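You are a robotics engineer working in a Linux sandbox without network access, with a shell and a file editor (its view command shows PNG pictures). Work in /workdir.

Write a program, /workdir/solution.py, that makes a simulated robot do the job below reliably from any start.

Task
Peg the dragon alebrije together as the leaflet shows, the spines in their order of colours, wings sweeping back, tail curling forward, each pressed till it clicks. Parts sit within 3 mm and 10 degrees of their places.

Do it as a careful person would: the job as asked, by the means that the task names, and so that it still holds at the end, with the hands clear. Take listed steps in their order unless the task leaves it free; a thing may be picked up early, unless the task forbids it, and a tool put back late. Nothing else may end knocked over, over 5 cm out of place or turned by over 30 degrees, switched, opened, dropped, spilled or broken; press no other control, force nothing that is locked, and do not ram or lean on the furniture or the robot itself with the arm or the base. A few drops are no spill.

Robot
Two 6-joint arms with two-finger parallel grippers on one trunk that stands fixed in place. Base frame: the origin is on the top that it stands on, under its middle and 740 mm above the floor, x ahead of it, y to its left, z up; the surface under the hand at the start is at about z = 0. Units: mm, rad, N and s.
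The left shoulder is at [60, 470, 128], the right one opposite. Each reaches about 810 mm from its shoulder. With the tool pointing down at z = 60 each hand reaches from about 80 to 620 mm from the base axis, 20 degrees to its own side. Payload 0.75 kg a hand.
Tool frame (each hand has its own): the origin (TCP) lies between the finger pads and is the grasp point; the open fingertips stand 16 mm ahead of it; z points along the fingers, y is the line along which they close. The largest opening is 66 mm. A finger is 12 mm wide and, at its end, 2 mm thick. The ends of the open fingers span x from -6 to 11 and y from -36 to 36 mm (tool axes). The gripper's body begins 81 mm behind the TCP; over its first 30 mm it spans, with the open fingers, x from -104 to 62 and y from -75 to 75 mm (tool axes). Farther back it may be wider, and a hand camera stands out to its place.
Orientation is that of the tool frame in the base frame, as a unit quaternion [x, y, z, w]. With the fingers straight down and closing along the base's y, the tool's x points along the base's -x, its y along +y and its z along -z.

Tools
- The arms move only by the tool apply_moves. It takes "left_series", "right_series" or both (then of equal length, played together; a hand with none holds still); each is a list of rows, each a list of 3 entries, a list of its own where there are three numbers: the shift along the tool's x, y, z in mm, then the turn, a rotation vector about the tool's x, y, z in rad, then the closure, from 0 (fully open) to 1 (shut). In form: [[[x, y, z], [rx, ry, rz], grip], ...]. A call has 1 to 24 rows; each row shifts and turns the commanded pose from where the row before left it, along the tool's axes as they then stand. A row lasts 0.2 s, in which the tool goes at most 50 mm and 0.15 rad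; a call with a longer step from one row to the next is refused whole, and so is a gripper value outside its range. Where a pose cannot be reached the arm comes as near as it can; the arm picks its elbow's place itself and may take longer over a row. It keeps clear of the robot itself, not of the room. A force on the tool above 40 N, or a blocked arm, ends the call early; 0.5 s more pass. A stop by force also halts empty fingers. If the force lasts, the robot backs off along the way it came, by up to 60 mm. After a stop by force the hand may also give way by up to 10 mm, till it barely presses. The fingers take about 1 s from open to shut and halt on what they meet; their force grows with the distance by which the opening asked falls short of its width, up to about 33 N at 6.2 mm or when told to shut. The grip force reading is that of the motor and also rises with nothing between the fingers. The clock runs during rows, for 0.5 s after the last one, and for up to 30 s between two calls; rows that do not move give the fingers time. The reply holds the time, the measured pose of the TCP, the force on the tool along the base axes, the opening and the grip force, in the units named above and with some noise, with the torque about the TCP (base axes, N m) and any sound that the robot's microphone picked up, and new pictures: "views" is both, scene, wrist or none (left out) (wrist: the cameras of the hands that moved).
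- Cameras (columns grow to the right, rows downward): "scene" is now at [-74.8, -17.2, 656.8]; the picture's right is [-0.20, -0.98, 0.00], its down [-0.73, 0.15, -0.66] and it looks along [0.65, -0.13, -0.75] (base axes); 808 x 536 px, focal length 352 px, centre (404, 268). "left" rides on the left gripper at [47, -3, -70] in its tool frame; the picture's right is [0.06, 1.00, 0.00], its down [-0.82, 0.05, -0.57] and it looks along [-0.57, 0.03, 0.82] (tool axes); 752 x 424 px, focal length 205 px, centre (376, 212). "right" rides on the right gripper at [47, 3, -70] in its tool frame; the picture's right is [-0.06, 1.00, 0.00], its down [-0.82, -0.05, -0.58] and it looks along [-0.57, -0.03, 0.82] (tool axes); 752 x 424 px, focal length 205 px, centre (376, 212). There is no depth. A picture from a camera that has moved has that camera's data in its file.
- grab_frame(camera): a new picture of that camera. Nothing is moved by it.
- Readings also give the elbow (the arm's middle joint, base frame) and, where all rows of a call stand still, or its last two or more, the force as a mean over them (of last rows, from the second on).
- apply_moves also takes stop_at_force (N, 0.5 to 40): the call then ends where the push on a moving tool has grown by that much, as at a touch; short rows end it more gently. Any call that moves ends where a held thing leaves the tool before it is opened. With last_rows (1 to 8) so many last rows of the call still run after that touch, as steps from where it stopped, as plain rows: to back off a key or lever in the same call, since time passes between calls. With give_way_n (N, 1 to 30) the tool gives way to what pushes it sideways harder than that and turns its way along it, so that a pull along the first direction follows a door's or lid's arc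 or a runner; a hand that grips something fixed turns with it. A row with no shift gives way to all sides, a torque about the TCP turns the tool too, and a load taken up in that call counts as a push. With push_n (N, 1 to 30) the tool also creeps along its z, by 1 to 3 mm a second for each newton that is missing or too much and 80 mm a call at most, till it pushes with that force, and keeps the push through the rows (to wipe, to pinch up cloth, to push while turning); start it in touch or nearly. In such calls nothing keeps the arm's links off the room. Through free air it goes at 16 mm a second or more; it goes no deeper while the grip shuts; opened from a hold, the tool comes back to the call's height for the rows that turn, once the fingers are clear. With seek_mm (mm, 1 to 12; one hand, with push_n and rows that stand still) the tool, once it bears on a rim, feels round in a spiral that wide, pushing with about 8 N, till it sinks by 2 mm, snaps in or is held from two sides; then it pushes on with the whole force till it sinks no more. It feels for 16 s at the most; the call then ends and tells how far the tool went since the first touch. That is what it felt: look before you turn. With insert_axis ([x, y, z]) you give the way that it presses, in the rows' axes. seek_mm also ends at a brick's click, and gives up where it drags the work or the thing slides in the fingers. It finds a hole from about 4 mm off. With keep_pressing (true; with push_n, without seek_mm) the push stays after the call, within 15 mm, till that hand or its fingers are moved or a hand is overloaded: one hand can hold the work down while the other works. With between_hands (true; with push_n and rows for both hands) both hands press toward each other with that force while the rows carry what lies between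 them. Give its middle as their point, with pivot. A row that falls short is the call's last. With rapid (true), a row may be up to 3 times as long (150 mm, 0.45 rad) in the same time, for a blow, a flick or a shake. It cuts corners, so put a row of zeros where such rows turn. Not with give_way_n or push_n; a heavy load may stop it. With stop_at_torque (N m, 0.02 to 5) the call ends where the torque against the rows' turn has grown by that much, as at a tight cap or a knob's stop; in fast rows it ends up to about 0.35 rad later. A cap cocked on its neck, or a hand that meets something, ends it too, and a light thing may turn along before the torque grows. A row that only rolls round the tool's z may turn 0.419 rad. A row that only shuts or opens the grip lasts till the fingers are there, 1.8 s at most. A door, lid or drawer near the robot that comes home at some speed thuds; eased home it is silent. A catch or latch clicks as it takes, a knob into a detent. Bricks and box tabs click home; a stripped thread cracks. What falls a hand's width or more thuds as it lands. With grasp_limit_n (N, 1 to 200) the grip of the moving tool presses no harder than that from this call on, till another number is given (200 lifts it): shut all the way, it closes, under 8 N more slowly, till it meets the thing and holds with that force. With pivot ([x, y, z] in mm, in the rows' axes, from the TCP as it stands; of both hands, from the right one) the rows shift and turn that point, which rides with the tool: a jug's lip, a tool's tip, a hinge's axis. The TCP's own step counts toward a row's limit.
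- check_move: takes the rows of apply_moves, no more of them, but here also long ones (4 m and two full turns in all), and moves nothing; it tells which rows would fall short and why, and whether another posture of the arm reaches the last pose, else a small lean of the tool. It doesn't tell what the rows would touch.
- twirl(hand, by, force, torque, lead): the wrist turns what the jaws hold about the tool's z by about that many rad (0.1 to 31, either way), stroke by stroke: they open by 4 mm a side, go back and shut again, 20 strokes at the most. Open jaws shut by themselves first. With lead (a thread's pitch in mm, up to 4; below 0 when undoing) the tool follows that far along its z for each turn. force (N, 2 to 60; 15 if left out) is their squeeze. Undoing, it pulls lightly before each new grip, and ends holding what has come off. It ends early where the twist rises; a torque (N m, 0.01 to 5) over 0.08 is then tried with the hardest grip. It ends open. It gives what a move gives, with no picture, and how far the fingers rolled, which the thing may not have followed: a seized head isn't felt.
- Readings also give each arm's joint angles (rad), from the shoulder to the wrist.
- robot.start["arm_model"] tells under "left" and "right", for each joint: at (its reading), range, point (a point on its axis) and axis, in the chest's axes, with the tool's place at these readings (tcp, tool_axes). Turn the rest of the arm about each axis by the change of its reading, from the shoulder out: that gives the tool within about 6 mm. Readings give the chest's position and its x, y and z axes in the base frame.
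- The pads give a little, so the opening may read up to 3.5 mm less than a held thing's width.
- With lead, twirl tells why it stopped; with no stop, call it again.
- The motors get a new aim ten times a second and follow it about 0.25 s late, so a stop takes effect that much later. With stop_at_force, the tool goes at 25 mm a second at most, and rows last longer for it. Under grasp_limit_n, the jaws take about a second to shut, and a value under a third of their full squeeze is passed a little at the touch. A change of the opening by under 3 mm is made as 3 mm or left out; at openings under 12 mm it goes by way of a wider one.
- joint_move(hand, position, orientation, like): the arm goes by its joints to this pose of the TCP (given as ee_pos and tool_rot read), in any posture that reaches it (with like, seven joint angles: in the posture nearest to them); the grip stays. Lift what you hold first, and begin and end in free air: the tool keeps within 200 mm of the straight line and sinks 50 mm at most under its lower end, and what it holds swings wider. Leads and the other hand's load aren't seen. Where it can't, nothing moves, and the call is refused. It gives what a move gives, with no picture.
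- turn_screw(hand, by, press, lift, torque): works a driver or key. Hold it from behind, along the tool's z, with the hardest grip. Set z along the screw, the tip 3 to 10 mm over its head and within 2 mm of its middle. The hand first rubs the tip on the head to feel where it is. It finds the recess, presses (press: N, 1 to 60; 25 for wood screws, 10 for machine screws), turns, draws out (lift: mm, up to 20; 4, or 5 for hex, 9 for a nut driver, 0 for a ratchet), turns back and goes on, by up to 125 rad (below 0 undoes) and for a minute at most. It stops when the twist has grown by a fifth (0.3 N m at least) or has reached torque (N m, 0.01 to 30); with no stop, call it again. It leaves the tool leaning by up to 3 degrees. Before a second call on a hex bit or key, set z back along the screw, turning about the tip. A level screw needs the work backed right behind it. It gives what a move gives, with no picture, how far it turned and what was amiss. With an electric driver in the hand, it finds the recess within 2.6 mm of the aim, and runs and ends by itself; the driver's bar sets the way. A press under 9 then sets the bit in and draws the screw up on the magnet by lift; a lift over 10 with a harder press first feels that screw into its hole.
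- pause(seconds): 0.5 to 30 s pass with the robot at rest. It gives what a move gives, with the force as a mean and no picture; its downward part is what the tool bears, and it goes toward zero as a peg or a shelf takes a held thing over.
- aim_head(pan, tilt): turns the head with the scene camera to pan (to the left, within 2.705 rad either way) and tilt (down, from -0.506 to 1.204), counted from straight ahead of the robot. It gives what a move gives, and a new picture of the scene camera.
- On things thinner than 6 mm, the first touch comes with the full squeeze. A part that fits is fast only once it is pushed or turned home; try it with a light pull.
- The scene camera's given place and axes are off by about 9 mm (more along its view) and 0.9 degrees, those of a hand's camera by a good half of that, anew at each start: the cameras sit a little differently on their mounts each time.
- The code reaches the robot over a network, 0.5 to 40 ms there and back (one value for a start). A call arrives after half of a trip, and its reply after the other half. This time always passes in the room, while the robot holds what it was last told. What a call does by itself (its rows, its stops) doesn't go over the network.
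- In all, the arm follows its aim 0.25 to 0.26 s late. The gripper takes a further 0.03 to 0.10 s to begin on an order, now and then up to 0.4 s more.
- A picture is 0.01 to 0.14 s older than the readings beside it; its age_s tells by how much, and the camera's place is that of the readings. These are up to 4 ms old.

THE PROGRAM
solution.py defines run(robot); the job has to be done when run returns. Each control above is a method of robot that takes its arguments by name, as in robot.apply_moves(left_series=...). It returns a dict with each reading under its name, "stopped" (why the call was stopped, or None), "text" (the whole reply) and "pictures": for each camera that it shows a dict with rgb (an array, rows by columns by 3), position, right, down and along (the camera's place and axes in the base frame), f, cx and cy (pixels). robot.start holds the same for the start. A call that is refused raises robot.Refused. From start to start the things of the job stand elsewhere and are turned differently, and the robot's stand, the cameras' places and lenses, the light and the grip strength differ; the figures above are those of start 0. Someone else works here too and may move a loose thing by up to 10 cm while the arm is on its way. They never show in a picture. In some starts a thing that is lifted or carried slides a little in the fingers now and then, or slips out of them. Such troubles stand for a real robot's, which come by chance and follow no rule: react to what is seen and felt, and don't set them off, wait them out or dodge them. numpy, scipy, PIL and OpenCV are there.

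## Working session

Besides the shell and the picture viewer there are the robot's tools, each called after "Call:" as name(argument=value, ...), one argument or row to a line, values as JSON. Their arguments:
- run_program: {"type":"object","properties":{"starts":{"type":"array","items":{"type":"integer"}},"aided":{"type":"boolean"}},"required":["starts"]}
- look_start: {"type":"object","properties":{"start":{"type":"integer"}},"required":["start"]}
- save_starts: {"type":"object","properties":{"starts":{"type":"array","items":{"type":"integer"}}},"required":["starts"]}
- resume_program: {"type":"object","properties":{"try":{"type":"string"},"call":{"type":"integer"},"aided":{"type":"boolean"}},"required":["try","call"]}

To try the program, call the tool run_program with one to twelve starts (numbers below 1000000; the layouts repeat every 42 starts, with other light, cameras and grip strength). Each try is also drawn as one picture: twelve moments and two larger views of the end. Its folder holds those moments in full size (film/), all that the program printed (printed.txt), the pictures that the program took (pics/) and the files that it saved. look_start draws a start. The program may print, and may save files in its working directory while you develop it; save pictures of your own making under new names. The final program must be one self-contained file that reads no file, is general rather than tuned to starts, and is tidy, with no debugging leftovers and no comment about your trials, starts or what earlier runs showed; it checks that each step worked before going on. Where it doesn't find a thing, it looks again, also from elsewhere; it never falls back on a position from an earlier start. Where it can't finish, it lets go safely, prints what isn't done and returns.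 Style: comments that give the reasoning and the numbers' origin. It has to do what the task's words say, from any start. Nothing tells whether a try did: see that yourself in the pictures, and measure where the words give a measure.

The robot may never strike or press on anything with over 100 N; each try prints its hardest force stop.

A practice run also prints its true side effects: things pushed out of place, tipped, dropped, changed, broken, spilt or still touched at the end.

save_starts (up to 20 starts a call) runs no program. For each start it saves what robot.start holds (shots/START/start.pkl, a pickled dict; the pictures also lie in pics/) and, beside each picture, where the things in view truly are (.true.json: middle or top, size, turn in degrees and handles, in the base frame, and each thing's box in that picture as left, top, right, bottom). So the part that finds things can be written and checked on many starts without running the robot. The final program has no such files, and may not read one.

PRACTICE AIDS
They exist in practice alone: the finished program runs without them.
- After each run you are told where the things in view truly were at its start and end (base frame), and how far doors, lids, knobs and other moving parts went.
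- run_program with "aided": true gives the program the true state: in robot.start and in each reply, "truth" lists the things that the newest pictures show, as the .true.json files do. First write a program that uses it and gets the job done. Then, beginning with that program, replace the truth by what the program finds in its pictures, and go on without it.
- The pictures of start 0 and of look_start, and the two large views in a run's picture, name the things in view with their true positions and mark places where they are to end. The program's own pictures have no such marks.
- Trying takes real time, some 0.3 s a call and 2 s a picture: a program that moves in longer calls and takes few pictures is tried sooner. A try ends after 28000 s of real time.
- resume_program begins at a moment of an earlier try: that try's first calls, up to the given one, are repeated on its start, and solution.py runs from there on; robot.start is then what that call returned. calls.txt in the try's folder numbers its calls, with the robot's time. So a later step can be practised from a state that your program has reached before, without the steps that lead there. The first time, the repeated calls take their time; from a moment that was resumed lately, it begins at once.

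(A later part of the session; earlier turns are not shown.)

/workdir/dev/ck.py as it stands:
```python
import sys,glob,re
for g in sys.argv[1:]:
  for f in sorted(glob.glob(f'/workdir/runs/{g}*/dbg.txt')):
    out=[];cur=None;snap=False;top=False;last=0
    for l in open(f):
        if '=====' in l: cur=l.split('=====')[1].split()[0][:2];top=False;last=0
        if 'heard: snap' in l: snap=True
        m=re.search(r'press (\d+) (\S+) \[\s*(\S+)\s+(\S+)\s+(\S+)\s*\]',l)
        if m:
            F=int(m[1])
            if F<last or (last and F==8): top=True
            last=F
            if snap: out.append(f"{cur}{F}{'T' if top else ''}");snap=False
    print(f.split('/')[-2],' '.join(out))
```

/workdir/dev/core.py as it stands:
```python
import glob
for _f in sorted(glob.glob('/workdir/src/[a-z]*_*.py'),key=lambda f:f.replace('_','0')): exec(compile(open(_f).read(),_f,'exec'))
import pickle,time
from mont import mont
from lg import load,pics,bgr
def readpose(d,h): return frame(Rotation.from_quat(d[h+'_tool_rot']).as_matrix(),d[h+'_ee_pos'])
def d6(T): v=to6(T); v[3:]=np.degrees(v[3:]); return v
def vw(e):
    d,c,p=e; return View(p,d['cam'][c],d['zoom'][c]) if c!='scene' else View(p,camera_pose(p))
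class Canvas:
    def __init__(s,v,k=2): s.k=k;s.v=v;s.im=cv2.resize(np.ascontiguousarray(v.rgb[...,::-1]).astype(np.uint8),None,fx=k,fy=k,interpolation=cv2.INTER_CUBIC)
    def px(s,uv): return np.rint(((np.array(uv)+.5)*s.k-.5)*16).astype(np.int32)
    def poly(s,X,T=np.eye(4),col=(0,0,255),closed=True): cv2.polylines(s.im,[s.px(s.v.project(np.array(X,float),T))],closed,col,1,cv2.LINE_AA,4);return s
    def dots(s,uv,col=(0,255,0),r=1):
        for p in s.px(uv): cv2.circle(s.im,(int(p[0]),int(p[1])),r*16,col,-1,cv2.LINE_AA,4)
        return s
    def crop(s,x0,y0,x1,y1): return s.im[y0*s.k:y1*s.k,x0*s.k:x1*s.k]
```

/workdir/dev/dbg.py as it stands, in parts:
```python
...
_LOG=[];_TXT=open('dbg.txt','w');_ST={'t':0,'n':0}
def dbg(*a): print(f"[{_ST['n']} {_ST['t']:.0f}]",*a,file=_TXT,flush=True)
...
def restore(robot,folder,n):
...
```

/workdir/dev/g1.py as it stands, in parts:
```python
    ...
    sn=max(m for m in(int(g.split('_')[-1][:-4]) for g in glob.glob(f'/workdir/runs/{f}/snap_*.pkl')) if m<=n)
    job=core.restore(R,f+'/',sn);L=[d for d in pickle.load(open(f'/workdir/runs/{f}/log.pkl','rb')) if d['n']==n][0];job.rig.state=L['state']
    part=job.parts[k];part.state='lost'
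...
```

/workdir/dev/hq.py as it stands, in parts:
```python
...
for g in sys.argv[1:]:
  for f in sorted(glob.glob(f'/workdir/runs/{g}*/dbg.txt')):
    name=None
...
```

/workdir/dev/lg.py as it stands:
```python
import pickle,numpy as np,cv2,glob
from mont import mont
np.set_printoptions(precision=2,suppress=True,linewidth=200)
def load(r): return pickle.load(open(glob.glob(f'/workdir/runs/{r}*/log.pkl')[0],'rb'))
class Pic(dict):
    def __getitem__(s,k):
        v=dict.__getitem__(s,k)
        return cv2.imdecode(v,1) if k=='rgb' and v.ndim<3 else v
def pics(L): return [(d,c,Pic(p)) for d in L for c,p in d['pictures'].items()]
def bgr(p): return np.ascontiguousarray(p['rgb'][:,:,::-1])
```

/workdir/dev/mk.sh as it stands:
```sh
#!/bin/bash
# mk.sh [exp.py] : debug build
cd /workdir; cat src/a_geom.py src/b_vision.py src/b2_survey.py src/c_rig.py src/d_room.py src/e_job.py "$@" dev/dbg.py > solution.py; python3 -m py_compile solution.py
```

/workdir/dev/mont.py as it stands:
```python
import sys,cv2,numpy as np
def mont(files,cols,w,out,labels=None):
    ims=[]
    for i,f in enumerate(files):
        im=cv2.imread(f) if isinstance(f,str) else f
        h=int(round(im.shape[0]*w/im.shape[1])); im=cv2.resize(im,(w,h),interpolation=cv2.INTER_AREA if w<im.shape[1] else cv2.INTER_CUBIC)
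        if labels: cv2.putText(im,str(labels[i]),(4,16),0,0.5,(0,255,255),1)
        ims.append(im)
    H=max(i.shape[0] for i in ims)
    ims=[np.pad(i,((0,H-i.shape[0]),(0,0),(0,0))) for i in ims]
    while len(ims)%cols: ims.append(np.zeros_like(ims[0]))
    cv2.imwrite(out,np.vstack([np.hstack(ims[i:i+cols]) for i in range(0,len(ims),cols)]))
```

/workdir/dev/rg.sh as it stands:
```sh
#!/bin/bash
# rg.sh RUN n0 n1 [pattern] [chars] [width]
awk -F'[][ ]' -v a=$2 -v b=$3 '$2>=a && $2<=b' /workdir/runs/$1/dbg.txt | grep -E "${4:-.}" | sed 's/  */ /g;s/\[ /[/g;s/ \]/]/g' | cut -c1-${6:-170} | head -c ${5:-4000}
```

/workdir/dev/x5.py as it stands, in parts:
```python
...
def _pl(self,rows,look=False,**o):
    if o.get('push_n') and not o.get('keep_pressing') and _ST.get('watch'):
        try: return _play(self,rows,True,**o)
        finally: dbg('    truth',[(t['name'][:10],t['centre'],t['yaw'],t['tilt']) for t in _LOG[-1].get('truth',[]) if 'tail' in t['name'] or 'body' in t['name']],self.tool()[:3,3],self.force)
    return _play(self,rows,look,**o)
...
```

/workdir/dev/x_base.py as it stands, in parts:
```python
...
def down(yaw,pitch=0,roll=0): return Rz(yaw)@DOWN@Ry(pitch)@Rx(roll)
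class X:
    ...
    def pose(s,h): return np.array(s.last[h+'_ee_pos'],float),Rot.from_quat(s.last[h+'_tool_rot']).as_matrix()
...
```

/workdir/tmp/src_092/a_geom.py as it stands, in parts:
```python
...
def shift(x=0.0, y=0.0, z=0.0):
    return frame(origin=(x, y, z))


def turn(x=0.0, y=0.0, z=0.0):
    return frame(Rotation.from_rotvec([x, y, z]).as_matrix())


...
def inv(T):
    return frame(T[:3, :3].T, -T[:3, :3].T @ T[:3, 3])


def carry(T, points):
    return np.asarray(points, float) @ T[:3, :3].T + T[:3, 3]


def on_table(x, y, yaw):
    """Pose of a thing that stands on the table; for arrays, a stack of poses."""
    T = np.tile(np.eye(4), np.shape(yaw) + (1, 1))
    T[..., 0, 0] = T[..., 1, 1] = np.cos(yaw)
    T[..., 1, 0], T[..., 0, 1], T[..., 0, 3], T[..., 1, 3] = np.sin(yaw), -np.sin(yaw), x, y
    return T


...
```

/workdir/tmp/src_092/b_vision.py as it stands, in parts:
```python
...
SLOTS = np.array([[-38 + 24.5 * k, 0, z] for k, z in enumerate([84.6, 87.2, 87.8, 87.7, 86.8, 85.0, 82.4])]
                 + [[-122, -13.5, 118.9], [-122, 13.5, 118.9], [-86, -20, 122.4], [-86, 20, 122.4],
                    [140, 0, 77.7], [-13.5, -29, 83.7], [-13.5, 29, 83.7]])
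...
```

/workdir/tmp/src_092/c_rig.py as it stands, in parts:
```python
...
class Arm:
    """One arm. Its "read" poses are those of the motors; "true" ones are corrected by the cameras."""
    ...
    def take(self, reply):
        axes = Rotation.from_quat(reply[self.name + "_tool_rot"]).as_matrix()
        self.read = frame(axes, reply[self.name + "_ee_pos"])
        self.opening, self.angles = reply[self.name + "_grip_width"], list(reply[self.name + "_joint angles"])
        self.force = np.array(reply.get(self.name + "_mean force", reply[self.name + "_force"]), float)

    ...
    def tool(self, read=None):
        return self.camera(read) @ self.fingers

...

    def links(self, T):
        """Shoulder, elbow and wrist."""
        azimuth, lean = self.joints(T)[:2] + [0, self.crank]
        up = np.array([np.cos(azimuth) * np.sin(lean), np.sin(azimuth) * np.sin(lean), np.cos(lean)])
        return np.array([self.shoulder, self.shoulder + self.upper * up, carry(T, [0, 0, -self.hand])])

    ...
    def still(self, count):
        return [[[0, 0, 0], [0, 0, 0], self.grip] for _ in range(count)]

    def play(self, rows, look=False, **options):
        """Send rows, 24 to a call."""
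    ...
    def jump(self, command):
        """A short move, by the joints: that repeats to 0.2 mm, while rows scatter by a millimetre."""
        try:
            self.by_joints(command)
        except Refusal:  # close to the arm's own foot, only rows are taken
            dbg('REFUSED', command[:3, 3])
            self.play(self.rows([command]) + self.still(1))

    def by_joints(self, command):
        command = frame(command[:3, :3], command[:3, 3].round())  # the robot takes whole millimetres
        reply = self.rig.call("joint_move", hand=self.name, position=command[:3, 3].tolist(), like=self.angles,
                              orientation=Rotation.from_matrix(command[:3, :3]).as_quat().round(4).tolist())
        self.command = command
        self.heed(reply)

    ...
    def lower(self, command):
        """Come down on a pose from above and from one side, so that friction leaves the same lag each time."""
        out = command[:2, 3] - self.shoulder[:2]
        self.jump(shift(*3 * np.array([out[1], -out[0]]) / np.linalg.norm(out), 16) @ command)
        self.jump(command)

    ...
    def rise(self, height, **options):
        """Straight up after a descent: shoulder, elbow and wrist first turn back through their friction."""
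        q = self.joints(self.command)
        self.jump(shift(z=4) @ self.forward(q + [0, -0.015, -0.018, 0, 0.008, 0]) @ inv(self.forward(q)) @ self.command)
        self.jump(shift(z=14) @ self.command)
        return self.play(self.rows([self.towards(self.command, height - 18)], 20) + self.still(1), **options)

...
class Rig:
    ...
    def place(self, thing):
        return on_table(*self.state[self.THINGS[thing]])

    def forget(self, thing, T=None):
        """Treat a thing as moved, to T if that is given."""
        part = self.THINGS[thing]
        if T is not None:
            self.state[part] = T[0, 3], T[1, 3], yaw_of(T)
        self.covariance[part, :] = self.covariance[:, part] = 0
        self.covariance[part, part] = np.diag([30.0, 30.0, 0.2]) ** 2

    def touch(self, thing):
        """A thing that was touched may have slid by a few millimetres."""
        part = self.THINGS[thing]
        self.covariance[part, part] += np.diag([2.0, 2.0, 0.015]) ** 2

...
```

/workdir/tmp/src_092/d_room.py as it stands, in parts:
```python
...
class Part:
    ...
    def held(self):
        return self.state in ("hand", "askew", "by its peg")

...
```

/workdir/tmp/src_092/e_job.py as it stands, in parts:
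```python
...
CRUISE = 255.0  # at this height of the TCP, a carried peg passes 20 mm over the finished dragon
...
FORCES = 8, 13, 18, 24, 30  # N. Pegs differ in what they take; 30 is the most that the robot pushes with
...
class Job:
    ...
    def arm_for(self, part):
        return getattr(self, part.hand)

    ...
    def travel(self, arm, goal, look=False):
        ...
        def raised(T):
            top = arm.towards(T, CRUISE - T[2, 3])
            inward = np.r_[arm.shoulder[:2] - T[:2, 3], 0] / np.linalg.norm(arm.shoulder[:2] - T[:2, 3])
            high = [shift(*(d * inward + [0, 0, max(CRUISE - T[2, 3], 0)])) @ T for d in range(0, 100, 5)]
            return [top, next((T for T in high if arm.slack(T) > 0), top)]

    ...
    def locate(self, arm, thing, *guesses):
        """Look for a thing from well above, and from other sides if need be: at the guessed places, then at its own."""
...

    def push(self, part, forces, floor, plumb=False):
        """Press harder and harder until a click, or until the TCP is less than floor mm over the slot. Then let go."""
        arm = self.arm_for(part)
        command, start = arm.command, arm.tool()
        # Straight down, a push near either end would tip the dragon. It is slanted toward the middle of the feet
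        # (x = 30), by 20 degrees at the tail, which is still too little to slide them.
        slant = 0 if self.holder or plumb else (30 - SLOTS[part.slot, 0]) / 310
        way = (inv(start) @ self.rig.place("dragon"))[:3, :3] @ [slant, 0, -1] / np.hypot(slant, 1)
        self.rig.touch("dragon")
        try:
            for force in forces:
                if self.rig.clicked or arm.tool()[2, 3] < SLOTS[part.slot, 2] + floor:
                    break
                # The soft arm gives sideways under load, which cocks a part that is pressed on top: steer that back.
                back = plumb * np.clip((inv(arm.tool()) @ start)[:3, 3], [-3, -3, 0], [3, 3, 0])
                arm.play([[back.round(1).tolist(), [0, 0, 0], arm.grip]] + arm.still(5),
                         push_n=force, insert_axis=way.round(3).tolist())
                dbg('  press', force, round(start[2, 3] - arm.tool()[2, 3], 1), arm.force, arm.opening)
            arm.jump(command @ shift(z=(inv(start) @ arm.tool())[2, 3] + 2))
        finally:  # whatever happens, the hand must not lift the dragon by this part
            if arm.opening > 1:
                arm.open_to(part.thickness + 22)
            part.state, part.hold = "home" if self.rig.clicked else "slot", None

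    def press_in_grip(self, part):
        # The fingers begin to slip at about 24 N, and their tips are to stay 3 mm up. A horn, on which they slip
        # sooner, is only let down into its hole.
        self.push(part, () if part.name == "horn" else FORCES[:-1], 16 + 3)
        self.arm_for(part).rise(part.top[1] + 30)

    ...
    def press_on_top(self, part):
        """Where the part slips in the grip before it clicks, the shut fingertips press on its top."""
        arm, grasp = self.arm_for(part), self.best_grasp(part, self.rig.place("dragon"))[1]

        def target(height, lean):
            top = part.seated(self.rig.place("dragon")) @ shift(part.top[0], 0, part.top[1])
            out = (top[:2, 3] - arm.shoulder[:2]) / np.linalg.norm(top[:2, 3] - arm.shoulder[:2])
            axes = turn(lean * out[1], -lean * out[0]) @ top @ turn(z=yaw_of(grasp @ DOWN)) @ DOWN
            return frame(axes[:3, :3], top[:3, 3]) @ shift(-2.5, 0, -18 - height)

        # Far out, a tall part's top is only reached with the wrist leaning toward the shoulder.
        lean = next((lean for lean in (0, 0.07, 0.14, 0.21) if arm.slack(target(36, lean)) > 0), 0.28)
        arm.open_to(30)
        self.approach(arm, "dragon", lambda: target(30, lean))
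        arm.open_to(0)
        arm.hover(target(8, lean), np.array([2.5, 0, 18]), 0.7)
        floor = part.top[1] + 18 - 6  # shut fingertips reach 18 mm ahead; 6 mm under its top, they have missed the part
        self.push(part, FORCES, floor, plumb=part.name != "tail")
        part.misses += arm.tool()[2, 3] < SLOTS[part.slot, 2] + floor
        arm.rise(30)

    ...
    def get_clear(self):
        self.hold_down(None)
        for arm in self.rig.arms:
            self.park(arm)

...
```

```bash
cd /workdir/dev && cat > tl.py <<'E'
from core import *
import sys
SH={'left':np.array([60,470.]),'right':np.array([60,-470.])}
for g in sys.argv[1:]:
  for f in sorted(glob.glob(f'/workdir/runs/{g}*')):
    try: L=pickle.load(open(f+'/log.pkl','rb'))
    except Exception: continue
    i=1
    while i<len(L):
        d=L[i]
        if 'push_n' in d['kw'] and 'keep_pressing' not in d['kw']:
            h=list(d['rows'])[0].split('_')[0];j=i
            while j+1<len(L) and 'push_n' in L[j+1]['kw']: j+=1
            D=on_table(*d['state'][30:33]);p0=L[i-1]['tool'][h][:3,3];x=carry(inv(D),p0)
            if x[0]>130:
                o=p0[:2]-SH[h];r=np.linalg.norm(o)
                F=[(np.array(e.get(h+'_mean force',e[h+'_force']))@D[:3,:3]) for e in L[i-1:j+1]]
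                mv=(L[j]['tool'][h][:3,3]-p0)@D[:3,:3]
                print(f.split('/')[-1].replace('start',''),'TOP' if x[2]>160 else 'in ',round(r),'ang',round(np.degrees(np.arccos(o/r@D[:2,0]))),'Fx',[round(a[0]) for a in F],'Fz',round(F[-1][2]),'mv',mv.round(1),L[j]['kw']['push_n'],'snap' if 'snap' in L[j]['text'] else '----')
            i=j
        i+=1
E
python tl.py 052 056 057 058 059 06 2>&1 | head -c 7000
```

```text
052_1016 in  521 ang 43 Fx [15, 15, 12] Fz 13 mv [-1.3 -1.2 -5. ] 13 snap
052_1017 in  519 ang 15 Fx [20, 19, 17, 16, 17] Fz 23 mv [ -3.4  -0.7 -10.1] 24 snap
052_1018 in  513 ang 13 Fx [18, 19, 17, 16] Fz 19 mv [-3.1  0.9 -6. ] 18 snap
052_1019 in  442 ang 73 Fx [-2, 1] Fz 10 mv [ 0.6  1.1 -5.4] 8 snap
052_1020 in  513 ang 73 Fx [4, 5, 4] Fz 14 mv [-0.5  1.4 -5.9] 13 snap
052_1022 in  514 ang 54 Fx [9, 9, 7, 5, 8] Fz 23 mv [  4.5   1.8 -10.4] 24 snap
052_1023 in  517 ang 26 Fx [16, 17, 15, 15] Fz 18 mv [-2.5  1.8 -6.3] 18 snap
052_1024 in  411 ang 91 Fx [0, 0] Fz 11 mv [-0.4 -0.5 -2.7] 8 snap
052_1025 in  432 ang 85 Fx [-1, 1, 2, 2, 3] Fz 23 mv [ 4.5 -0.3 -8.6] 24 snap
052_1026 in  490 ang 70 Fx [4, 5, 4] Fz 14 mv [-0.1  0.2 -6.1] 13 snap
052_1027 in  508 ang 17 Fx [17, 16, 14] Fz 12 mv [-2.  -0.3 -3.5] 13 snap
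052_1028 in  517 ang 47 Fx [1, 6, 7, 7] Fz 20 mv [ 0.4 -0.7 -5.1] 18 snap
056_1029 in  406 ang 95 Fx [0, 1, 2, 3, 4, 5] Fz 31 mv [-2.5 -2.7 -9.7] 30 snap
056_1030 in  405 ang 98 Fx [0, 1, 2, 3, 4, 5] Fz 33 mv [ -2.2  -3.2 -10.2] 30 snap
056_1031 in  506 ang 19 Fx [14, 17, 16] Fz 13 mv [-2.3 -0.9 -3.6] 13 snap
056_1032 in  514 ang 7 Fx [7, 13] Fz 9 mv [-0.7  0.1 -4. ] 8 snap
056_1033 in  457 ang 78 Fx [1, 1, 2] Fz 15 mv [ 0.  -0.1 -4.1] 13 snap
056_1034 in  401 ang 97 Fx [0, 1, 2, 3, 4, 5] Fz 33 mv [ -1.9  -2.5 -11.9] 30 snap
056_1035 in  425 ang 89 Fx [-1, 0] Fz 10 mv [-0.1 -0.6 -4.5] 8 snap
056_1036 in  518 ang 59 Fx [6, 7, 6, 5] Fz 19 mv [-0.3  1.  -4. ] 18 snap
056_1037 in  513 ang 58 Fx [9, 8, 6, 5] Fz 19 mv [ 0.3  0.6 -2.9] 18 snap
056_1038 in  526 ang 20 Fx [17, 19, 16, 15] Fz 18 mv [-2.9 -0.8 -6.2] 18 snap
056_1039 in  514 ang 17 Fx [18, 19, 16] Fz 12 mv [-2.1 -0.9 -6. ] 13 snap
056_1040 in  451 ang 85 Fx [0, 1, 1, 2, 3] Fz 24 mv [ 6.2 -0.4 -9.8] 24 snap
060_1029 in  404 ang 96 Fx [0, 2] Fz 10 mv [-0.6 -1.5 -5.6] 6 ----
060_1029 TOP 405 ang 95 Fx [-1, 0, 2, 3] Fz 22 mv [-2.9 -1.8 -7.1] 18 snap
061_1030 in  406 ang 98 Fx [-1, 1] Fz 9 mv [ 0.  -1.1 -5.1] 6 ----
061_1030 TOP 406 ang 97 Fx [-1, 0, 1, 2] Fz 21 mv [-2.5 -2.1 -7.2] 18 snap
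062_1034 in  402 ang 97 Fx [0, 0] Fz 10 mv [ 0.  -0.2 -4.4] 6 ----
062_1034 TOP 401 ang 97 Fx [-2, -1, 1, 2] Fz 22 mv [-2.3 -1.7 -7.6] 18 snap
067_1008 in  508 ang 15 Fx [16, 18] Fz 6 mv [-2.  -0.2 -5.6] 8 snap
067_1009 in  512 ang 16 Fx [18, 17, 15, 16] Fz 17 mv [-2.  -0.8 -7.5] 18 snap
067_1010 in  525 ang 35 Fx [16, 16, 14, 13] Fz 18 mv [-2.9  1.8 -6.5] 18 snap
067_1041 in  506 ang 18 Fx [12, 16, 16] Fz 12 mv [-2.2 -0.4 -6.2] 13 snap
067_1042 in  518 ang 11 Fx [10, 12, 12] Fz 12 mv [ 0.1  0.3 -5.8] 13 snap
067_1043 in  515 ang 16 Fx [11, 14, 14] Fz 12 mv [-1.3 -0.3 -4.3] 13 snap
067_1044 in  512 ang 20 Fx [18, 17, 14] Fz 12 mv [-2.7 -0.5 -6.8] 13 snap
067_1045 in  509 ang 13 Fx [14, 16, 16] Fz 13 mv [-2.5 -0.4 -7.1] 13 snap
067_1046 in  463 ang 77 Fx [0, 2] Fz 7 mv [-0.2  0.9 -6.4] 8 snap
067_1047 in  514 ang 57 Fx [6, 8] Fz 7 mv [ 0.4  0.7 -5.1] 8 snap
067_1048 in  510 ang 73 Fx [3, 4, 4, 3, 5] Fz 24 mv [ 7.   0.7 -7.5] 24 snap
067_1049 in  502 ang 70 Fx [5, 4, 4, 3] Fz 19 mv [ 0.5  0.5 -6. ] 18 snap
```

```bash
cd /workdir; cat > dev/x6.py <<'E'
_play=Arm.play
def _pl(self,rows,look=False,**o):
    if o.get('push_n') and not o.get('keep_pressing'):
        try: return _play(self,rows,True,**o)
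        finally:
            D=self.rig.place('dragon')
            dbg('    truth',o['push_n'],[(t['centre'],t['tilt']) for t in _LOG[-1].get('truth',[]) if 'tail' in t['name'] or 'body' in t['name']],'tcp',carry(inv(D),self.tool()[:3,3]).round(1),'F',(self.force@D[:3,:3]).round())
    return _play(self,rows,look,**o)
Arm.play=_pl
def _push(self, part, forces, floor, plumb=False):
    arm = self.arm_for(part)
    command, start = arm.command, arm.tool()
    slant,plumb,forces=VAR
    D=self.rig.place('dragon');dbg('VAR',VAR,'tcp',carry(inv(D),arm.tool()[:3,3]).round(1),'F',(arm.force@D[:3,:3]).round())
    way = (inv(start) @ self.rig.place("dragon"))[:3, :3] @ [slant, 0, -1] / np.hypot(slant, 1)
    self.rig.touch("dragon")
    try:
        for force in forces:
            if self.rig.clicked or arm.tool()[2, 3] < SLOTS[part.slot, 2] + floor: break
            back = plumb * np.clip((inv(arm.tool()) @ start)[:3, 3], [-3, -3, 0], [3, 3, 0])
            arm.play([[back.round(1).tolist(), [0, 0, 0], arm.grip]] + arm.still(5), push_n=force, insert_axis=way.round(3).tolist())
        arm.jump(command @ shift(z=(inv(start) @ arm.tool())[2, 3] + 2))
    finally:
        part.state, part.hold = "home" if self.rig.clicked else "slot", None
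Job.push=_push
def run(robot):
    global VAR
    job=restore(robot,'093_start1074/','end')
    for a in job.rig.arms: a.take(robot.start);a.command=a.read;a.by_joints(a.read)
    job.rig.clicked=False;job.rig.forget('dragon',on_table(147,-132,np.radians(87)))
    job.locate(job.right,'dragon')
    p=job.parts[11];p.state='slot'
    for VAR in VARS:
        try: job.press_on_top(p)
        except Trouble as t: dbg('TROUBLE',t)
        if p.state=='home': break
    job.get_clear();print(p.state,VAR)
E
echo "VARS=[(-0.355,False,(8,13,18,24)),(-0.2,False,(8,13,18,24)),(0,True,(8,13,18,24)),(0,True,(8,13,18,24,27,30))]" > dev/x7.py; bash dev/mk.sh dev/x6.py dev/x7.py
```

```text
(no output)
```

Call:
resume_program(
  try="092_start1074",
  call=525,
  aided=true,
)

```text
start 1074: the program ran to its end; ended at 832 s after 1 calls; force stops 1, the hardest at 40 N; side effects: none; picture: runs/094_start1074/film.png
truly, at the start (base frame, mm): dragon body middle [220.0, -119.0, 62.0], turned 123.0 degrees; red spine middle [278.0, 292.0, 28.0], turned -85.0 degrees; orange spine middle [220.0, 262.0, 31.0], turned -85.0 degrees; yellow spine middle [287.0, 193.0, 34.0], turned -85.0 degrees; green spine middle [229.0, 162.0, 35.0], turned -85.0 degrees; blue spine middle [216.0, 312.0, 34.0], turned -85.0 degrees; purple spine middle [282.0, 242.0, 31.0], turned -85.0 degrees; pink spine middle [225.0, 212.0, 28.0], turned -85.0 degrees; white horn middle [310.0, -462.0, 34.0], turned -94.0 degrees; yellow ear middle [318.0, -363.0, 39.0], turned -94.0 degrees; orange wing middle [355.0, -398.0, 56.0], turned -94.0 degrees; white horn middle [307.0, -512.0, 34.0], turned -94.0 degrees; yellow ear middle [314.0, -413.0, 39.0], turned -94.0 degrees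; orange wing middle [395.0, -401.0, 56.0], turned -94.0 degrees; green tail middle [372.0, -509.0, 63.0], turned -94.0 degrees; wing drying board middle [347.0, -440.0, 9.0], turned -94.0 degrees
truly, at the end (base frame, mm): dragon body middle [147.0, -132.0, 62.0], turned 87.0 degrees; red spine middle [145.0, -169.0, 96.0], turned 87.0 degrees; orange spine middle [146.0, -145.0, 101.0], turned 87.0 degrees; yellow spine middle [148.0, -120.0, 104.0], turned 87.0 degrees; green spine middle [149.0, -96.0, 105.0], turned 87.0 degrees; blue spine middle [150.0, -71.0, 103.0], turned 86.0 degrees; purple spine middle [152.0, -47.0, 99.0], turned 87.0 degrees; pink spine middle [153.0, -22.0, 94.0], turned 87.0 degrees; white horn middle [127.0, -252.0, 137.0], turned 90.0 degrees; yellow ear middle [122.0, -216.0, 145.0], turned 87.0 degrees; orange wing middle [357.0, -395.0, 56.0], turned -94.0 degrees; white horn middle [154.0, -254.0, 137.0], turned 86.0 degrees; yellow ear middle [162.0, -218.0, 145.0], turned 87.0 degrees; orange wing middle [397.0, -398.0, 56.0], turned -94.0 degrees; green tail middle [155.0, 23.0, 126.0], turned 87.0 degrees; wing drying board middle [349.0, -438.0, 9.0], turned -94.0 degrees
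~~~~~~~^^^^^^^^
  File "solution.py", line 739, in by_joints
    reply = self.rig.call("joint_move", hand=self.name, position=command[:3, 3].tolist(), like=self.angles,
                          orientation=Rotation.from_matrix(command[:3, :3]).as_quat().round(4).tolist())
  File "solution.py", line 2326, in _logged
    rep=_call(self,name,**kw);_ST['t']=rep.get('time',_ST['t']);_ST['n']+=name not in('grab_frame','check_move')
                                                                ^^^^^^^^^^^^^^^^^^^^^^^^^^^^^^^^^^^^^^^^^^^^^^^^
TypeError: can only concatenate str (not "bool") to str
```

```bash
cd /workdir && sed -i "s#job=restore(robot,'093_start1074/','end')#job=restore(robot,'093_start1074/','end');_ST['n']=525#" dev/x6.py && cat dev/x7.py && bash dev/mk.sh dev/x6.py dev/x7.py && grep -n "_ST\['n'\]=525" solution.py | cut -c1-100
```

```text
VARS=[(-0.355,False,(8,13,18,24)),(-0.2,False,(8,13,18,24)),(0,True,(8,13,18,24)),(0,True,(8,13,18,24,27,30))]
2306:    job=restore(robot,'093_start1074/','end');_ST['n']=525
```

Call:
resume_program(
  try="092_start1074",
  call=525,
  aided=true,
)

```text
start 1074: the program ran to its end; ended at 879 s after 33 calls; force stops 0; side effects: none; picture: runs/095_start1074/film.png
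truly, at the start (base frame, mm): dragon body middle [220.0, -119.0, 62.0], turned 123.0 degrees; red spine middle [278.0, 292.0, 28.0], turned -85.0 degrees; orange spine middle [220.0, 262.0, 31.0], turned -85.0 degrees; yellow spine middle [287.0, 193.0, 34.0], turned -85.0 degrees; green spine middle [229.0, 162.0, 35.0], turned -85.0 degrees; blue spine middle [216.0, 312.0, 34.0], turned -85.0 degrees; purple spine middle [282.0, 242.0, 31.0], turned -85.0 degrees; pink spine middle [225.0, 212.0, 28.0], turned -85.0 degrees; white horn middle [310.0, -462.0, 34.0], turned -94.0 degrees; yellow ear middle [318.0, -363.0, 39.0], turned -94.0 degrees; orange wing middle [355.0, -398.0, 56.0], turned -94.0 degrees; white horn middle [307.0, -512.0, 34.0], turned -94.0 degrees; yellow ear middle [314.0, -413.0, 39.0], turned -94.0 degrees; orange wing middle [395.0, -401.0, 56.0], turned -94.0 degrees; green tail middle [372.0, -509.0, 63.0], turned -94.0 degrees; wing drying board middle [347.0, -440.0, 9.0], turned -94.0 degrees
truly, at the end (base frame, mm): dragon body middle [147.0, -132.0, 62.0], turned 87.0 degrees; red spine middle [145.0, -169.0, 96.0], turned 87.0 degrees; orange spine middle [146.0, -145.0, 101.0], turned 87.0 degrees; yellow spine middle [148.0, -120.0, 104.0], turned 87.0 degrees; green spine middle [149.0, -96.0, 105.0], turned 87.0 degrees; blue spine middle [150.0, -71.0, 103.0], turned 86.0 degrees; purple spine middle [152.0, -47.0, 99.0], turned 87.0 degrees; pink spine middle [153.0, -23.0, 94.0], turned 87.0 degrees; white horn middle [127.0, -252.0, 137.0], turned 90.0 degrees; yellow ear middle [122.0, -216.0, 145.0], turned 87.0 degrees; orange wing middle [357.0, -395.0, 56.0], turned -94.0 degrees; white horn middle [154.0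, -254.0, 137.0], turned 86.0 degrees; yellow ear middle [162.0, -218.0, 145.0], turned 87.0 degrees; orange wing middle [397.0, -398.0, 56.0], turned -94.0 degrees; green tail middle [155.0, 23.0, 124.0], turned 87.0 degrees; wing drying board middle [349.0, -438.0, 9.0], turned -94.0 degrees
home (-0.2, False, (8, 13, 18, 24))
```

```bash
cd /workdir && bash dev/rg.sh 095_start1074 525 999 'VAR|truth|TROUBLE|REPLY|hover' 4000 230
```

```text
[537 849] hover [[-1.8, -0.5, 0.2], [0.4, -0.8, -0.3], [0.2, 0.3, 0.5]] [0.36 -0.08 -0.12]
[537 849] VAR (-0.355, False, (8, 13, 18, 24)) tcp [154.3 0.2 207.2] F [22. -4. 6.]
[538 851] truth 8 [([147.0, -132.0, 62.0], 0), ([155.0, 22.0, 126.0], 1)] tcp [148.7 1.2 202.] F [19. -3. 8.]
[539 853] truth 13 [([147.0, -132.0, 62.0], 0), ([155.0, 20.0, 126.0], 3)] tcp [144.4 1.1 201.8] F [14. -2. 14.]
[540 854] truth 18 [([147.0, -132.0, 62.0], 0), ([155.0, 19.0, 126.0], 4)] tcp [142.3 1.1 201.9] F [12. -2. 20.]
[541 856] truth 24 [([147.0, -132.0, 62.0], 0), ([155.0, 19.0, 126.0], 4)] tcp [141.7 1.1 202.3] F [15. -2. 28.]
[550 866] hover [[-0.4, 0.4, -0.2]] [-0.13 -0.07 0.19]
[550 866] VAR (-0.2, False, (8, 13, 18, 24)) tcp [154.1 -0.5 207.9] F [20. -4. 6.]
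[551 868] truth 8 [([147.0, -132.0, 62.0], 0), ([155.0, 22.0, 126.0], 1)] tcp [150.8 0.7 202.1] F [18. -3. 8.]
[552 869] truth 13 [([147.0, -132.0, 62.0], 0), ([155.0, 21.0, 126.0], 2)] tcp [148.7 0.5 202.] F [14. -2. 14.]
[553 871] REPLY None ['heard: snap']
[553 871] truth 18 [([147.0, -132.0, 62.0], 0), ([155.0, 21.0, 125.0], 2)] tcp [148.3 0.8 201.] F [12. -2. 19.]
```

```bash
cd /workdir; sed -i 's/if self.rig.clicked or arm.tool()\[2, 3\] < SLOTS/if arm.tool()[2, 3] < SLOTS/; s/        if p.state==.home.: break/        dbg("STATE",p.state)/' dev/x6.py && echo "VARS=[(0,True,(8,13,18,24,30)),(-0.15,True,(8,13,18,24,30)),(-0.2,False,(8,13,18,24,30))]" > dev/x7.py; bash dev/mk.sh dev/x6.py dev/x7.py; cd dev; python ck.py 047 052 056 067 | grep -o -E '[a-z]{2}[0-9]+T' | sort | uniq -c | tr '\n' ' '
```

```text
      2 bl18T       1 bl20T       1 bl24T       1 bl25T       1 ea24T       2 gr18T       1 gr20T       7 ho13T      20 ho18T       4 ho24T       1 ho30T       1 or18T       1 or20T       1 pi24T       2 wi18T       1 wi20T       1 ye14T       1 ye18T       3 ye20T 
```

Call:
resume_program(
  try="092_start1074",
  call=525,
  aided=true,
)

```text
start 1074: the program ran to its end; ended at 900 s after 48 calls; force stops 3, the hardest at 40 N; side effects: none; picture: runs/096_start1074/film.png
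truly, at the start (base frame, mm): dragon body middle [220.0, -119.0, 62.0], turned 123.0 degrees; red spine middle [278.0, 292.0, 28.0], turned -85.0 degrees; orange spine middle [220.0, 262.0, 31.0], turned -85.0 degrees; yellow spine middle [287.0, 193.0, 34.0], turned -85.0 degrees; green spine middle [229.0, 162.0, 35.0], turned -85.0 degrees; blue spine middle [216.0, 312.0, 34.0], turned -85.0 degrees; purple spine middle [282.0, 242.0, 31.0], turned -85.0 degrees; pink spine middle [225.0, 212.0, 28.0], turned -85.0 degrees; white horn middle [310.0, -462.0, 34.0], turned -94.0 degrees; yellow ear middle [318.0, -363.0, 39.0], turned -94.0 degrees; orange wing middle [355.0, -398.0, 56.0], turned -94.0 degrees; white horn middle [307.0, -512.0, 34.0], turned -94.0 degrees; yellow ear middle [314.0, -413.0, 39.0], turned -94.0 degrees; orange wing middle [395.0, -401.0, 56.0], turned -94.0 degrees; green tail middle [372.0, -509.0, 63.0], turned -94.0 degrees; wing drying board middle [347.0, -440.0, 9.0], turned -94.0 degrees
truly, at the end (base frame, mm): dragon body middle [144.0, -130.0, 62.0], turned 86.0 degrees; red spine middle [141.0, -167.0, 96.0], turned 85.0 degrees; orange spine middle [143.0, -143.0, 101.0], turned 85.0 degrees; yellow spine middle [145.0, -118.0, 104.0], turned 85.0 degrees; green spine middle [147.0, -94.0, 105.0], turned 86.0 degrees; blue spine middle [149.0, -69.0, 103.0], turned 85.0 degrees; purple spine middle [151.0, -45.0, 99.0], turned 86.0 degrees; pink spine middle [153.0, -20.0, 94.0], turned 86.0 degrees; white horn middle [122.0, -250.0, 137.0], turned 89.0 degrees; yellow ear middle [118.0, -213.0, 145.0], turned 85.0 degrees; orange wing middle [357.0, -395.0, 56.0], turned -94.0 degrees; white horn middle [149.0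, -252.0, 137.0], turned 84.0 degrees; yellow ear middle [158.0, -216.0, 145.0], turned 86.0 degrees; orange wing middle [397.0, -398.0, 56.0], turned -94.0 degrees; green tail middle [156.0, 25.0, 124.0], turned 86.0 degrees; wing drying board middle [349.0, -438.0, 9.0], turned -94.0 degrees
home (-0.2, False, (8, 13, 18, 24, 30))
```

```bash
cd /workdir && bash dev/rg.sh 096_start1074 525 999 'VAR|truth|TROUBLE|REPLY|STATE' 4000 230
```

```text
[539 851] VAR (0, True, (8, 13, 18, 24, 30)) tcp [154.4 -0.4 206.5] F [18. -3. 6.]
[540 853] truth 8 [([147.0, -132.0, 62.0], 0), ([155.0, 23.0, 125.0], 0)] tcp [154. -0. 201.6] F [17. -3. 9.]
[541 855] truth 13 [([147.0, -132.0, 62.0], 0), ([155.0, 23.0, 125.0], 0)] tcp [154.4 -0.1 201.6] F [13. -2. 15.]
[542 856] truth 18 [([147.0, -131.0, 63.0], 1), ([156.0, 24.0, 125.0], 1)] tcp [155.2 -0.3 201.2] F [11. -1. 20.]
[543 858] REPLY None ['heard: snap']
[543 858] truth 24 [([147.0, -130.0, 65.0], 2), ([156.0, 26.0, 123.0], 2)] tcp [157.4 -0.5 199.8] F [13. -1. 28.]
[544 860] REPLY stopped in row 6 (right hand): the force on the tool passed its limit at 40 N (the readings are from after the stop); the commanded pose is now the measured one ['stopped in row 6 (right hand): the force on the too
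[544 860] truth 30 [([147.0, -131.0, 63.0], 0), ([156.0, 24.0, 124.0], 0)] tcp [156.6 -0.7 200.6] F [17. -1. 34.]
[544 860] TROUBLE the right arm was stopped (stopped in row 6 (right hand): the force on the tool passed its limit at 40 N (the readings are from after the stop); the commanded pose is now the measured one)
[544 860] STATE home
[551 867] VAR (-0.15, True, (8, 13, 18, 24, 30)) tcp [154.6 0.6 207.6] F [20. -3. 5.]
[552 869] truth 8 [([147.0, -131.0, 62.0], 0), ([155.0, 23.0, 124.0], 0)] tcp [152.1 1.2 200.6] F [19. -3. 8.]
[553 871] truth 13 [([147.0, -131.0, 62.0], 0), ([155.0, 23.0, 124.0], 0)] tcp [152. 1.1 200.8] F [11. -2. 14.]
[554 873] truth 18 [([147.0, -130.0, 64.0], 1), ([155.0, 25.0, 123.0], 1)] tcp [154.6 1.2 200.2] F [9. -1. 20.]
[555 874] truth 24 [([147.0, -130.0, 65.0], 2), ([155.0, 26.0, 123.0], 1)] tcp [155.7 1. 200.] F [14. -1. 28.]
[556 876] REPLY stopped in row 6 (right hand): the force on the tool passed its limit at 40 N (the readings are from after the stop); the commanded pose is now the measured one ['stopped in row 6 (right hand): the force on the too
[556 876] truth 30 [([144.0, -130.0, 62.0], 0), ([156.0, 25.0, 124.0], 0)] tcp [155.9 0. 201.1] F [17. -2. 34.]
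[556 876] TROUBLE the right arm was stopped (stopped in row 6 (right hand): the force on the tool passed its limit at 40 N (the readings are from after the stop); the commanded pose is now the measured one)
[556 876] STATE home
[567 887] VAR (-0.2, False, (8, 13, 18, 24, 30)) tcp [154.5 0.3 207.] F [22. -3. 6.]
[568 889] truth 8 [([144.0, -130.0, 62.0], 0), ([156.0, 25.0, 124.0], 0)] tcp [151.1 0.8 200.7] F [19. -3. 8.]
[569 890] truth 13 [([144.0, -130.0, 62.0], 0), ([156.0, 25.0, 124.0], 0)] tcp [150.1 0.8 200.8] F [18. -2. 14.]
[570 892] truth 18 [([144.0, -130.0, 62.0], 0), ([156.0, 25.0, 124.0], 0)] tcp [149.1 0.8 201.4] F [17. -2. 19.]
[571 894] truth 24 [([144.0, -130.0, 62.0], 0), ([156.0, 25.0, 124.0], 0)] tcp [148.6 0.8 201.6] F [17. -2. 27.]
[572 896] REPLY stopped in row 5 (right hand): the force on the tool passed its limit at 40 N (the readings are from after the stop); the commanded pose is now the measured one ['stopped in row 5 (right hand): the force on the too
[572 896] truth 30 [([144.0, -130.0, 62.0], 0), ([156.0, 25.0, 124.0], 0)] tcp [148.4 -0.4 201.6] F [19. -2. 33.]
[572 896] TROUBLE the right arm was stopped (stopped in row 5 (right hand): the force on the tool passed its limit at 40 N (the readings are from after the stop); the commanded pose is now the measured one)
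[572 896] STATE home
```

```bash
cd /workdir && python - <<'E'
f='src/e_job.py';s=open(f).read()
def sub(a,b):
    global s
    assert s.count(a)==1,a; s=s.replace(a,b)
sub('''    def push(self, part, forces, floor, plumb=False):
        """Press harder and harder until a click, or until the TCP is less than floor mm over the slot. Then let go."""
        arm = self.arm_for(part)
        command, start = arm.command, arm.tool()
        # Straight down, a push near either end would tip the dragon. It is slanted toward the middle of the feet
        # (x = 30), by 20 degrees at the tail, which is still too little to slide them.
        slant = 0 if self.holder or plumb else (30 - SLOTS[part.slot, 0]) / 310
        way''','''    def slant(self, part):
        """Straight down, a push near either end would tip the dragon, unless it is held.

        So it is slanted toward the middle of the feet (x = 30): by 20 degrees at the tail, too little to slide them.
        """
        return 0 if self.holder else (30 - SLOTS[part.slot, 0]) / 310

    def push(self, part, forces, floor, slant=0.0, plumb=False):
        """Press harder and harder until a click, or until the TCP is less than floor mm over the slot. Then let go."""
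        arm = self.arm_for(part)
        command, start = arm.command, arm.tool()
        way''')
sub('''        self.push(part, () if part.name == "horn" else FORCES[:-1], 16 + 3)
''','''        self.push(part, () if part.name == "horn" else FORCES[:-1], 16 + 3, self.slant(part))
''')
sub('''        self.push(part, FORCES, floor, plumb=part.name != "tail")
''','''        if part.name == "tail":
            # The arm is far stiffer along its own line than across it. There the full slant would drag the tip
            # 12 mm and jam the peg; a good half of it is enough to keep the feet down.
            out = (arm.tool()[:2, 3] - arm.shoulder[:2]) / np.linalg.norm(arm.tool()[:2, 3] - arm.shoulder[:2])
            self.push(part, FORCES, floor, self.slant(part) * (1 - 0.45 * abs(out @ self.rig.place("dragon")[:2, 0])))
        else:
            self.push(part, FORCES, floor, plumb=True)
''')
open(f,'w').write(s)
E
python - <<'E'
f='/workdir/src/e_job.py';s=open(f).read()
def sub(a,b):
    global s
    assert s.count(a)==1,a; s=s.replace(a,b)
# one helper for the direction from the shoulder
sub('''            out = (top[:2, 3] - arm.shoulder[:2]) / np.linalg.norm(top[:2, 3] - arm.shoulder[:2])
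            axes = turn(lean * out[1], -lean * out[0]) @ top''','''            out = arm.outward(top)
            axes = turn(lean * out[1], -lean * out[0]) @ top''')
sub('''            out = (arm.tool()[:2, 3] - arm.shoulder[:2]) / np.linalg.norm(arm.tool()[:2, 3] - arm.shoulder[:2])
            self.push(part, FORCES, floor, self.slant(part) * (1 - 0.45 * abs(out @ self.rig.place("dragon")[:2, 0])))
''','''            in_line = abs(arm.outward(arm.tool()) @ self.rig.place("dragon")[:2, 0])
            self.push(part, FORCES, floor, self.slant(part) * (1 - 0.45 * in_line))
''')
sub('''            inward = np.r_[arm.shoulder[:2] - T[:2, 3], 0] / np.linalg.norm(arm.shoulder[:2] - T[:2, 3])
            high = [shift(*(d * inward + [0, 0, max(CRUISE - T[2, 3], 0)])) @ T for d in range(0, 100, 5)]
''','''            high = [shift(*-d * arm.outward(T), max(CRUISE - T[2, 3], 0)) @ T for d in range(0, 100, 5)]
''')
open(f,'w').write(s)
f='/workdir/src/c_rig.py';s=open(f).read()
sub('''    def links(self, T):
''','''    def outward(self, T):
        """The level direction from the shoulder to a pose."""
        way = T[:2, 3] - self.shoulder[:2]
        return way / np.linalg.norm(way)

    def links(self, T):
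''')
sub('''        out = command[:2, 3] - self.shoulder[:2]
        self.jump(shift(*3 * np.array([out[1], -out[0]]) / np.linalg.norm(out), 16) @ command)
''','''        x, y = self.outward(command)
        self.jump(shift(3 * y, -3 * x, 16) @ command)
''')
open(f,'w').write(s)
E
cat > dev/x8.py <<'E'
# force top presses, log truth after each press
_play=Arm.play
def _pl(self,rows,look=False,**o):
    if o.get('push_n') and not o.get('keep_pressing'):
        try: return _play(self,rows,True,**o)
        finally:
            D=self.rig.place('dragon')
            dbg('    truth',o['push_n'],o['insert_axis'],[(t['name'][-4:],t['centre'][2],t['tilt']) for t in _LOG[-1].get('truth',[]) if 'tail' in t['name'] or 'body' in t['name'] or 'ge wing' in t['name']],'tcp',carry(inv(D),self.tool()[:3,3]).round(1),'F',(self.force@D[:3,:3]).round())
    return _play(self,rows,look,**o)
Arm.play=_pl
def _pig(job,part):
    job.push(part,(5,),22,job.slant(part));job.arm_for(part).rise(part.top[1]+30)
Job.press_in_grip=_pig
E
bash dev/mk.sh dev/r8.py dev/x8.py; for s in 1010 1049 1009; do grep '===== tail' runs/067_start$s/dbg.txt; done; ls -d runs/067_start1010 runs/052_start1016 runs/052_start1022; grep '===== tail' runs/052_start10{16,22}/dbg.txt
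```

```text
[464 695] ===== tail board
[536 784] ===== tail board
[474 680] ===== tail board
runs/052_start1016
runs/052_start1022
runs/067_start1010
runs/052_start1016/dbg.txt:[429 628] ===== tail board
runs/052_start1022/dbg.txt:[456 656] ===== tail board
```

Call:
resume_program(
  try="067_start1010",
  call=464,
  aided=true,
)

```text
start 1010: the program ran to its end; ended at 928 s after 170 calls; force stops 0; side effects: none; picture: runs/097_start1010/film.png
truly, at the start (base frame, mm): dragon body middle [203.0, -167.0, 62.0], turned 176.0 degrees; red spine middle [314.0, 269.0, 28.0], turned -76.0 degrees; orange spine middle [262.0, 231.0, 31.0], turned -76.0 degrees; yellow spine middle [338.0, 172.0, 34.0], turned -76.0 degrees; green spine middle [286.0, 133.0, 35.0], turned -76.0 degrees; blue spine middle [250.0, 279.0, 34.0], turned -76.0 degrees; purple spine middle [326.0, 221.0, 31.0], turned -76.0 degrees; pink spine middle [274.0, 182.0, 28.0], turned -76.0 degrees; white horn middle [279.0, -418.0, 34.0], turned -74.0 degrees; yellow ear middle [251.0, -322.0, 39.0], turned -74.0 degrees; orange wing middle [299.0, -342.0, 56.0], turned -74.0 degrees; white horn middle [292.0, -466.0, 34.0], turned -74.0 degrees; yellow ear middle [265.0, -370.0, 39.0], turned -74.0 degrees; orange wing middle [337.0, -331.0, 56.0], turned -74.0 degrees; green tail middle [353.0, -441.0, 63.0], turned -74.0 degrees; wing drying board middle [305.0, -384.0, 9.0], turned -74.0 degrees
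truly, at the end (base frame, mm): dragon body middle [195.0, -83.0, 62.0], turned 116.0 degrees; red spine middle [211.0, -117.0, 96.0], turned 116.0 degrees; orange spine middle [200.0, -95.0, 101.0], turned 116.0 degrees; yellow spine middle [190.0, -73.0, 104.0], turned 116.0 degrees; green spine middle [179.0, -51.0, 105.0], turned 116.0 degrees; blue spine middle [168.0, -29.0, 103.0], turned 116.0 degrees; purple spine middle [157.0, -7.0, 99.0], turned 116.0 degrees; pink spine middle [146.0, 15.0, 94.0], turned 116.0 degrees; white horn middle [236.0, -198.0, 137.0], turned 118.0 degrees; yellow ear middle [214.0, -168.0, 145.0], turned 116.0 degrees; orange wing middle [214.0, -55.0, 125.0], turned 116.0 degrees; white horn middle [260.0, -186.0, 137.0], turned 123.0 degrees; yellow ear middle [250.0, -151.0, 145.0], turned 116.0 degrees; orange wing middle [162.0, -81.0, 125.0], turned 116.0 degrees; green tail middle [126.0, 56.0, 124.0], turned 118.0 degrees; wing drying board middle [308.0, -382.0, 9.0], turned -74.0 degrees
067_start1010 [('tail', 'home'), ('wing', 'home'), ('wing', 'home')]
```

Call:
resume_program(
  try="067_start1047",
  call=462,
  aided=true,
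)

```text
start 1047: the program ran to its end; ended at 865 s after 140 calls; force stops 0; side effects: none; picture: runs/098_start1047/film.png
truly, at the start (base frame, mm): dragon body middle [241.0, -72.0, 62.0], turned -158.0 degrees; red spine middle [353.0, 280.0, 28.0], turned -126.0 degrees; orange spine middle [290.0, 295.0, 31.0], turned -126.0 degrees; yellow spine middle [294.0, 199.0, 34.0], turned -126.0 degrees; green spine middle [231.0, 214.0, 35.0], turned -126.0 degrees; blue spine middle [319.0, 335.0, 34.0], turned -126.0 degrees; purple spine middle [324.0, 239.0, 31.0], turned -126.0 degrees; pink spine middle [260.0, 254.0, 28.0], turned -126.0 degrees; white horn middle [352.0, -370.0, 34.0], turned -70.0 degrees; yellow ear middle [318.0, -276.0, 39.0], turned -70.0 degrees; orange wing middle [366.0, -293.0, 56.0], turned -70.0 degrees; white horn middle [369.0, -417.0, 34.0], turned -70.0 degrees; yellow ear middle [335.0, -323.0, 39.0], turned -70.0 degrees; orange wing middle [404.0, -279.0, 56.0], turned -70.0 degrees; green tail middle [427.0, -388.0, 63.0], turned -70.0 degrees; wing drying board middle [376.0, -335.0, 9.0], turned -70.0 degrees
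truly, at the end (base frame, mm): dragon body middle [227.0, -56.0, 62.0], turned 140.0 degrees; red spine middle [256.0, -80.0, 96.0], turned 140.0 degrees; orange spine middle [237.0, -65.0, 101.0], turned 139.0 degrees; yellow spine middle [218.0, -49.0, 104.0], turned 139.0 degrees; green spine middle [200.0, -33.0, 105.0], turned 139.0 degrees; blue spine middle [181.0, -17.0, 103.0], turned 140.0 degrees; purple spine middle [162.0, -1.0, 99.0], turned 140.0 degrees; pink spine middle [144.0, 14.0, 94.0], turned 140.0 degrees; white horn middle [311.0, -145.0, 137.0], turned 142.0 degrees; yellow ear middle [280.0, -127.0, 145.0], turned 139.0 degrees; orange wing middle [233.0, -23.0, 125.0], turned 140.0 degrees; white horn middle [329.0, -124.0, 137.0], turned 144.0 degrees; yellow ear middle [306.0, -96.0, 145.0], turned 140.0 degrees; orange wing middle [196.0, -68.0, 125.0], turned 140.0 degrees; green tail middle [109.0, 44.0, 124.0], turned 140.0 degrees; wing drying board middle [377.0, -334.0, 9.0], turned -70.0 degrees
067_start1047 [('tail', 'home'), ('wing', 'home'), ('wing', 'home')]
```

Call:
resume_program(
  try="067_start1048",
  call=448,
  aided=true,
)

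```text
start 1048: the program ran to its end; ended at 1280 s after 360 calls; force stops 0; side effects: none; picture: runs/099_start1048/film.png
truly, at the start (base frame, mm): dragon body middle [232.0, 41.0, 62.0], turned 147.0 degrees; red spine middle [263.0, 423.0, 28.0], turned -100.0 degrees; orange spine middle [199.0, 408.0, 31.0], turned -100.0 degrees; yellow spine middle [246.0, 324.0, 34.0], turned -100.0 degrees; green spine middle [182.0, 310.0, 35.0], turned -100.0 degrees; blue spine middle [208.0, 458.0, 34.0], turned -100.0 degrees; purple spine middle [254.0, 373.0, 31.0], turned -100.0 degrees; pink spine middle [191.0, 359.0, 28.0], turned -100.0 degrees; white horn middle [177.0, -262.0, 34.0], turned -126.0 degrees; yellow ear middle [235.0, -180.0, 39.0], turned -126.0 degrees; orange wing middle [249.0, -230.0, 56.0], turned -126.0 degrees; white horn middle [148.0, -302.0, 34.0], turned -126.0 degrees; yellow ear middle [206.0, -221.0, 39.0], turned -126.0 degrees; orange wing middle [281.0, -253.0, 56.0], turned -126.0 degrees; green tail middle [205.0, -334.0, 63.0], turned -126.0 degrees; spine drying board middle [225.0, 379.0, 9.0], turned -100.0 degrees
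truly, at the end (base frame, mm): dragon body middle [238.0, -22.0, 62.0], turned 157.0 degrees; red spine middle [273.0, -36.0, 96.0], turned 157.0 degrees; orange spine middle [250.0, -27.0, 101.0], turned 157.0 degrees; yellow spine middle [228.0, -17.0, 104.0], turned 156.0 degrees; green spine middle [205.0, -8.0, 105.0], turned 157.0 degrees; blue spine middle [183.0, 2.0, 103.0], turned 157.0 degrees; purple spine middle [160.0, 12.0, 99.0], turned 157.0 degrees; pink spine middle [137.0, 21.0, 94.0], turned 157.0 degrees; white horn middle [345.0, -81.0, 137.0], turned 159.0 degrees; yellow ear middle [309.0, -73.0, 145.0], turned 157.0 degrees; orange wing middle [234.0, 11.0, 125.0], turned 157.0 degrees; white horn middle [355.0, -57.0, 137.0], turned 159.0 degrees; yellow ear middle [325.0, -37.0, 145.0], turned 157.0 degrees; orange wing middle [212.0, -42.0, 125.0], turned 157.0 degrees; green tail middle [51.0, 59.0, 38.0], turned -27.0 degrees; spine drying board middle [242.0, 378.0, 9.0], turned -100.0 degrees
tail: the tail has not clicked
tail: the tail has not clicked
tail: the tail lies where no hand can take it
no tail lies there
tail: the tail is not between the fingers
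tail: the tail is not between the fingers
tail: the tail lies where no hand can take it
no tail lies there
tail: the tail is not between the fingers
tail: the tail is not between the fingers
wing: the wing has shifted in the fingers
wing: the wing is not made out
067_start1048 [('tail', 'gone'), ('wing', 'home'), ('wing', 'home')]
```

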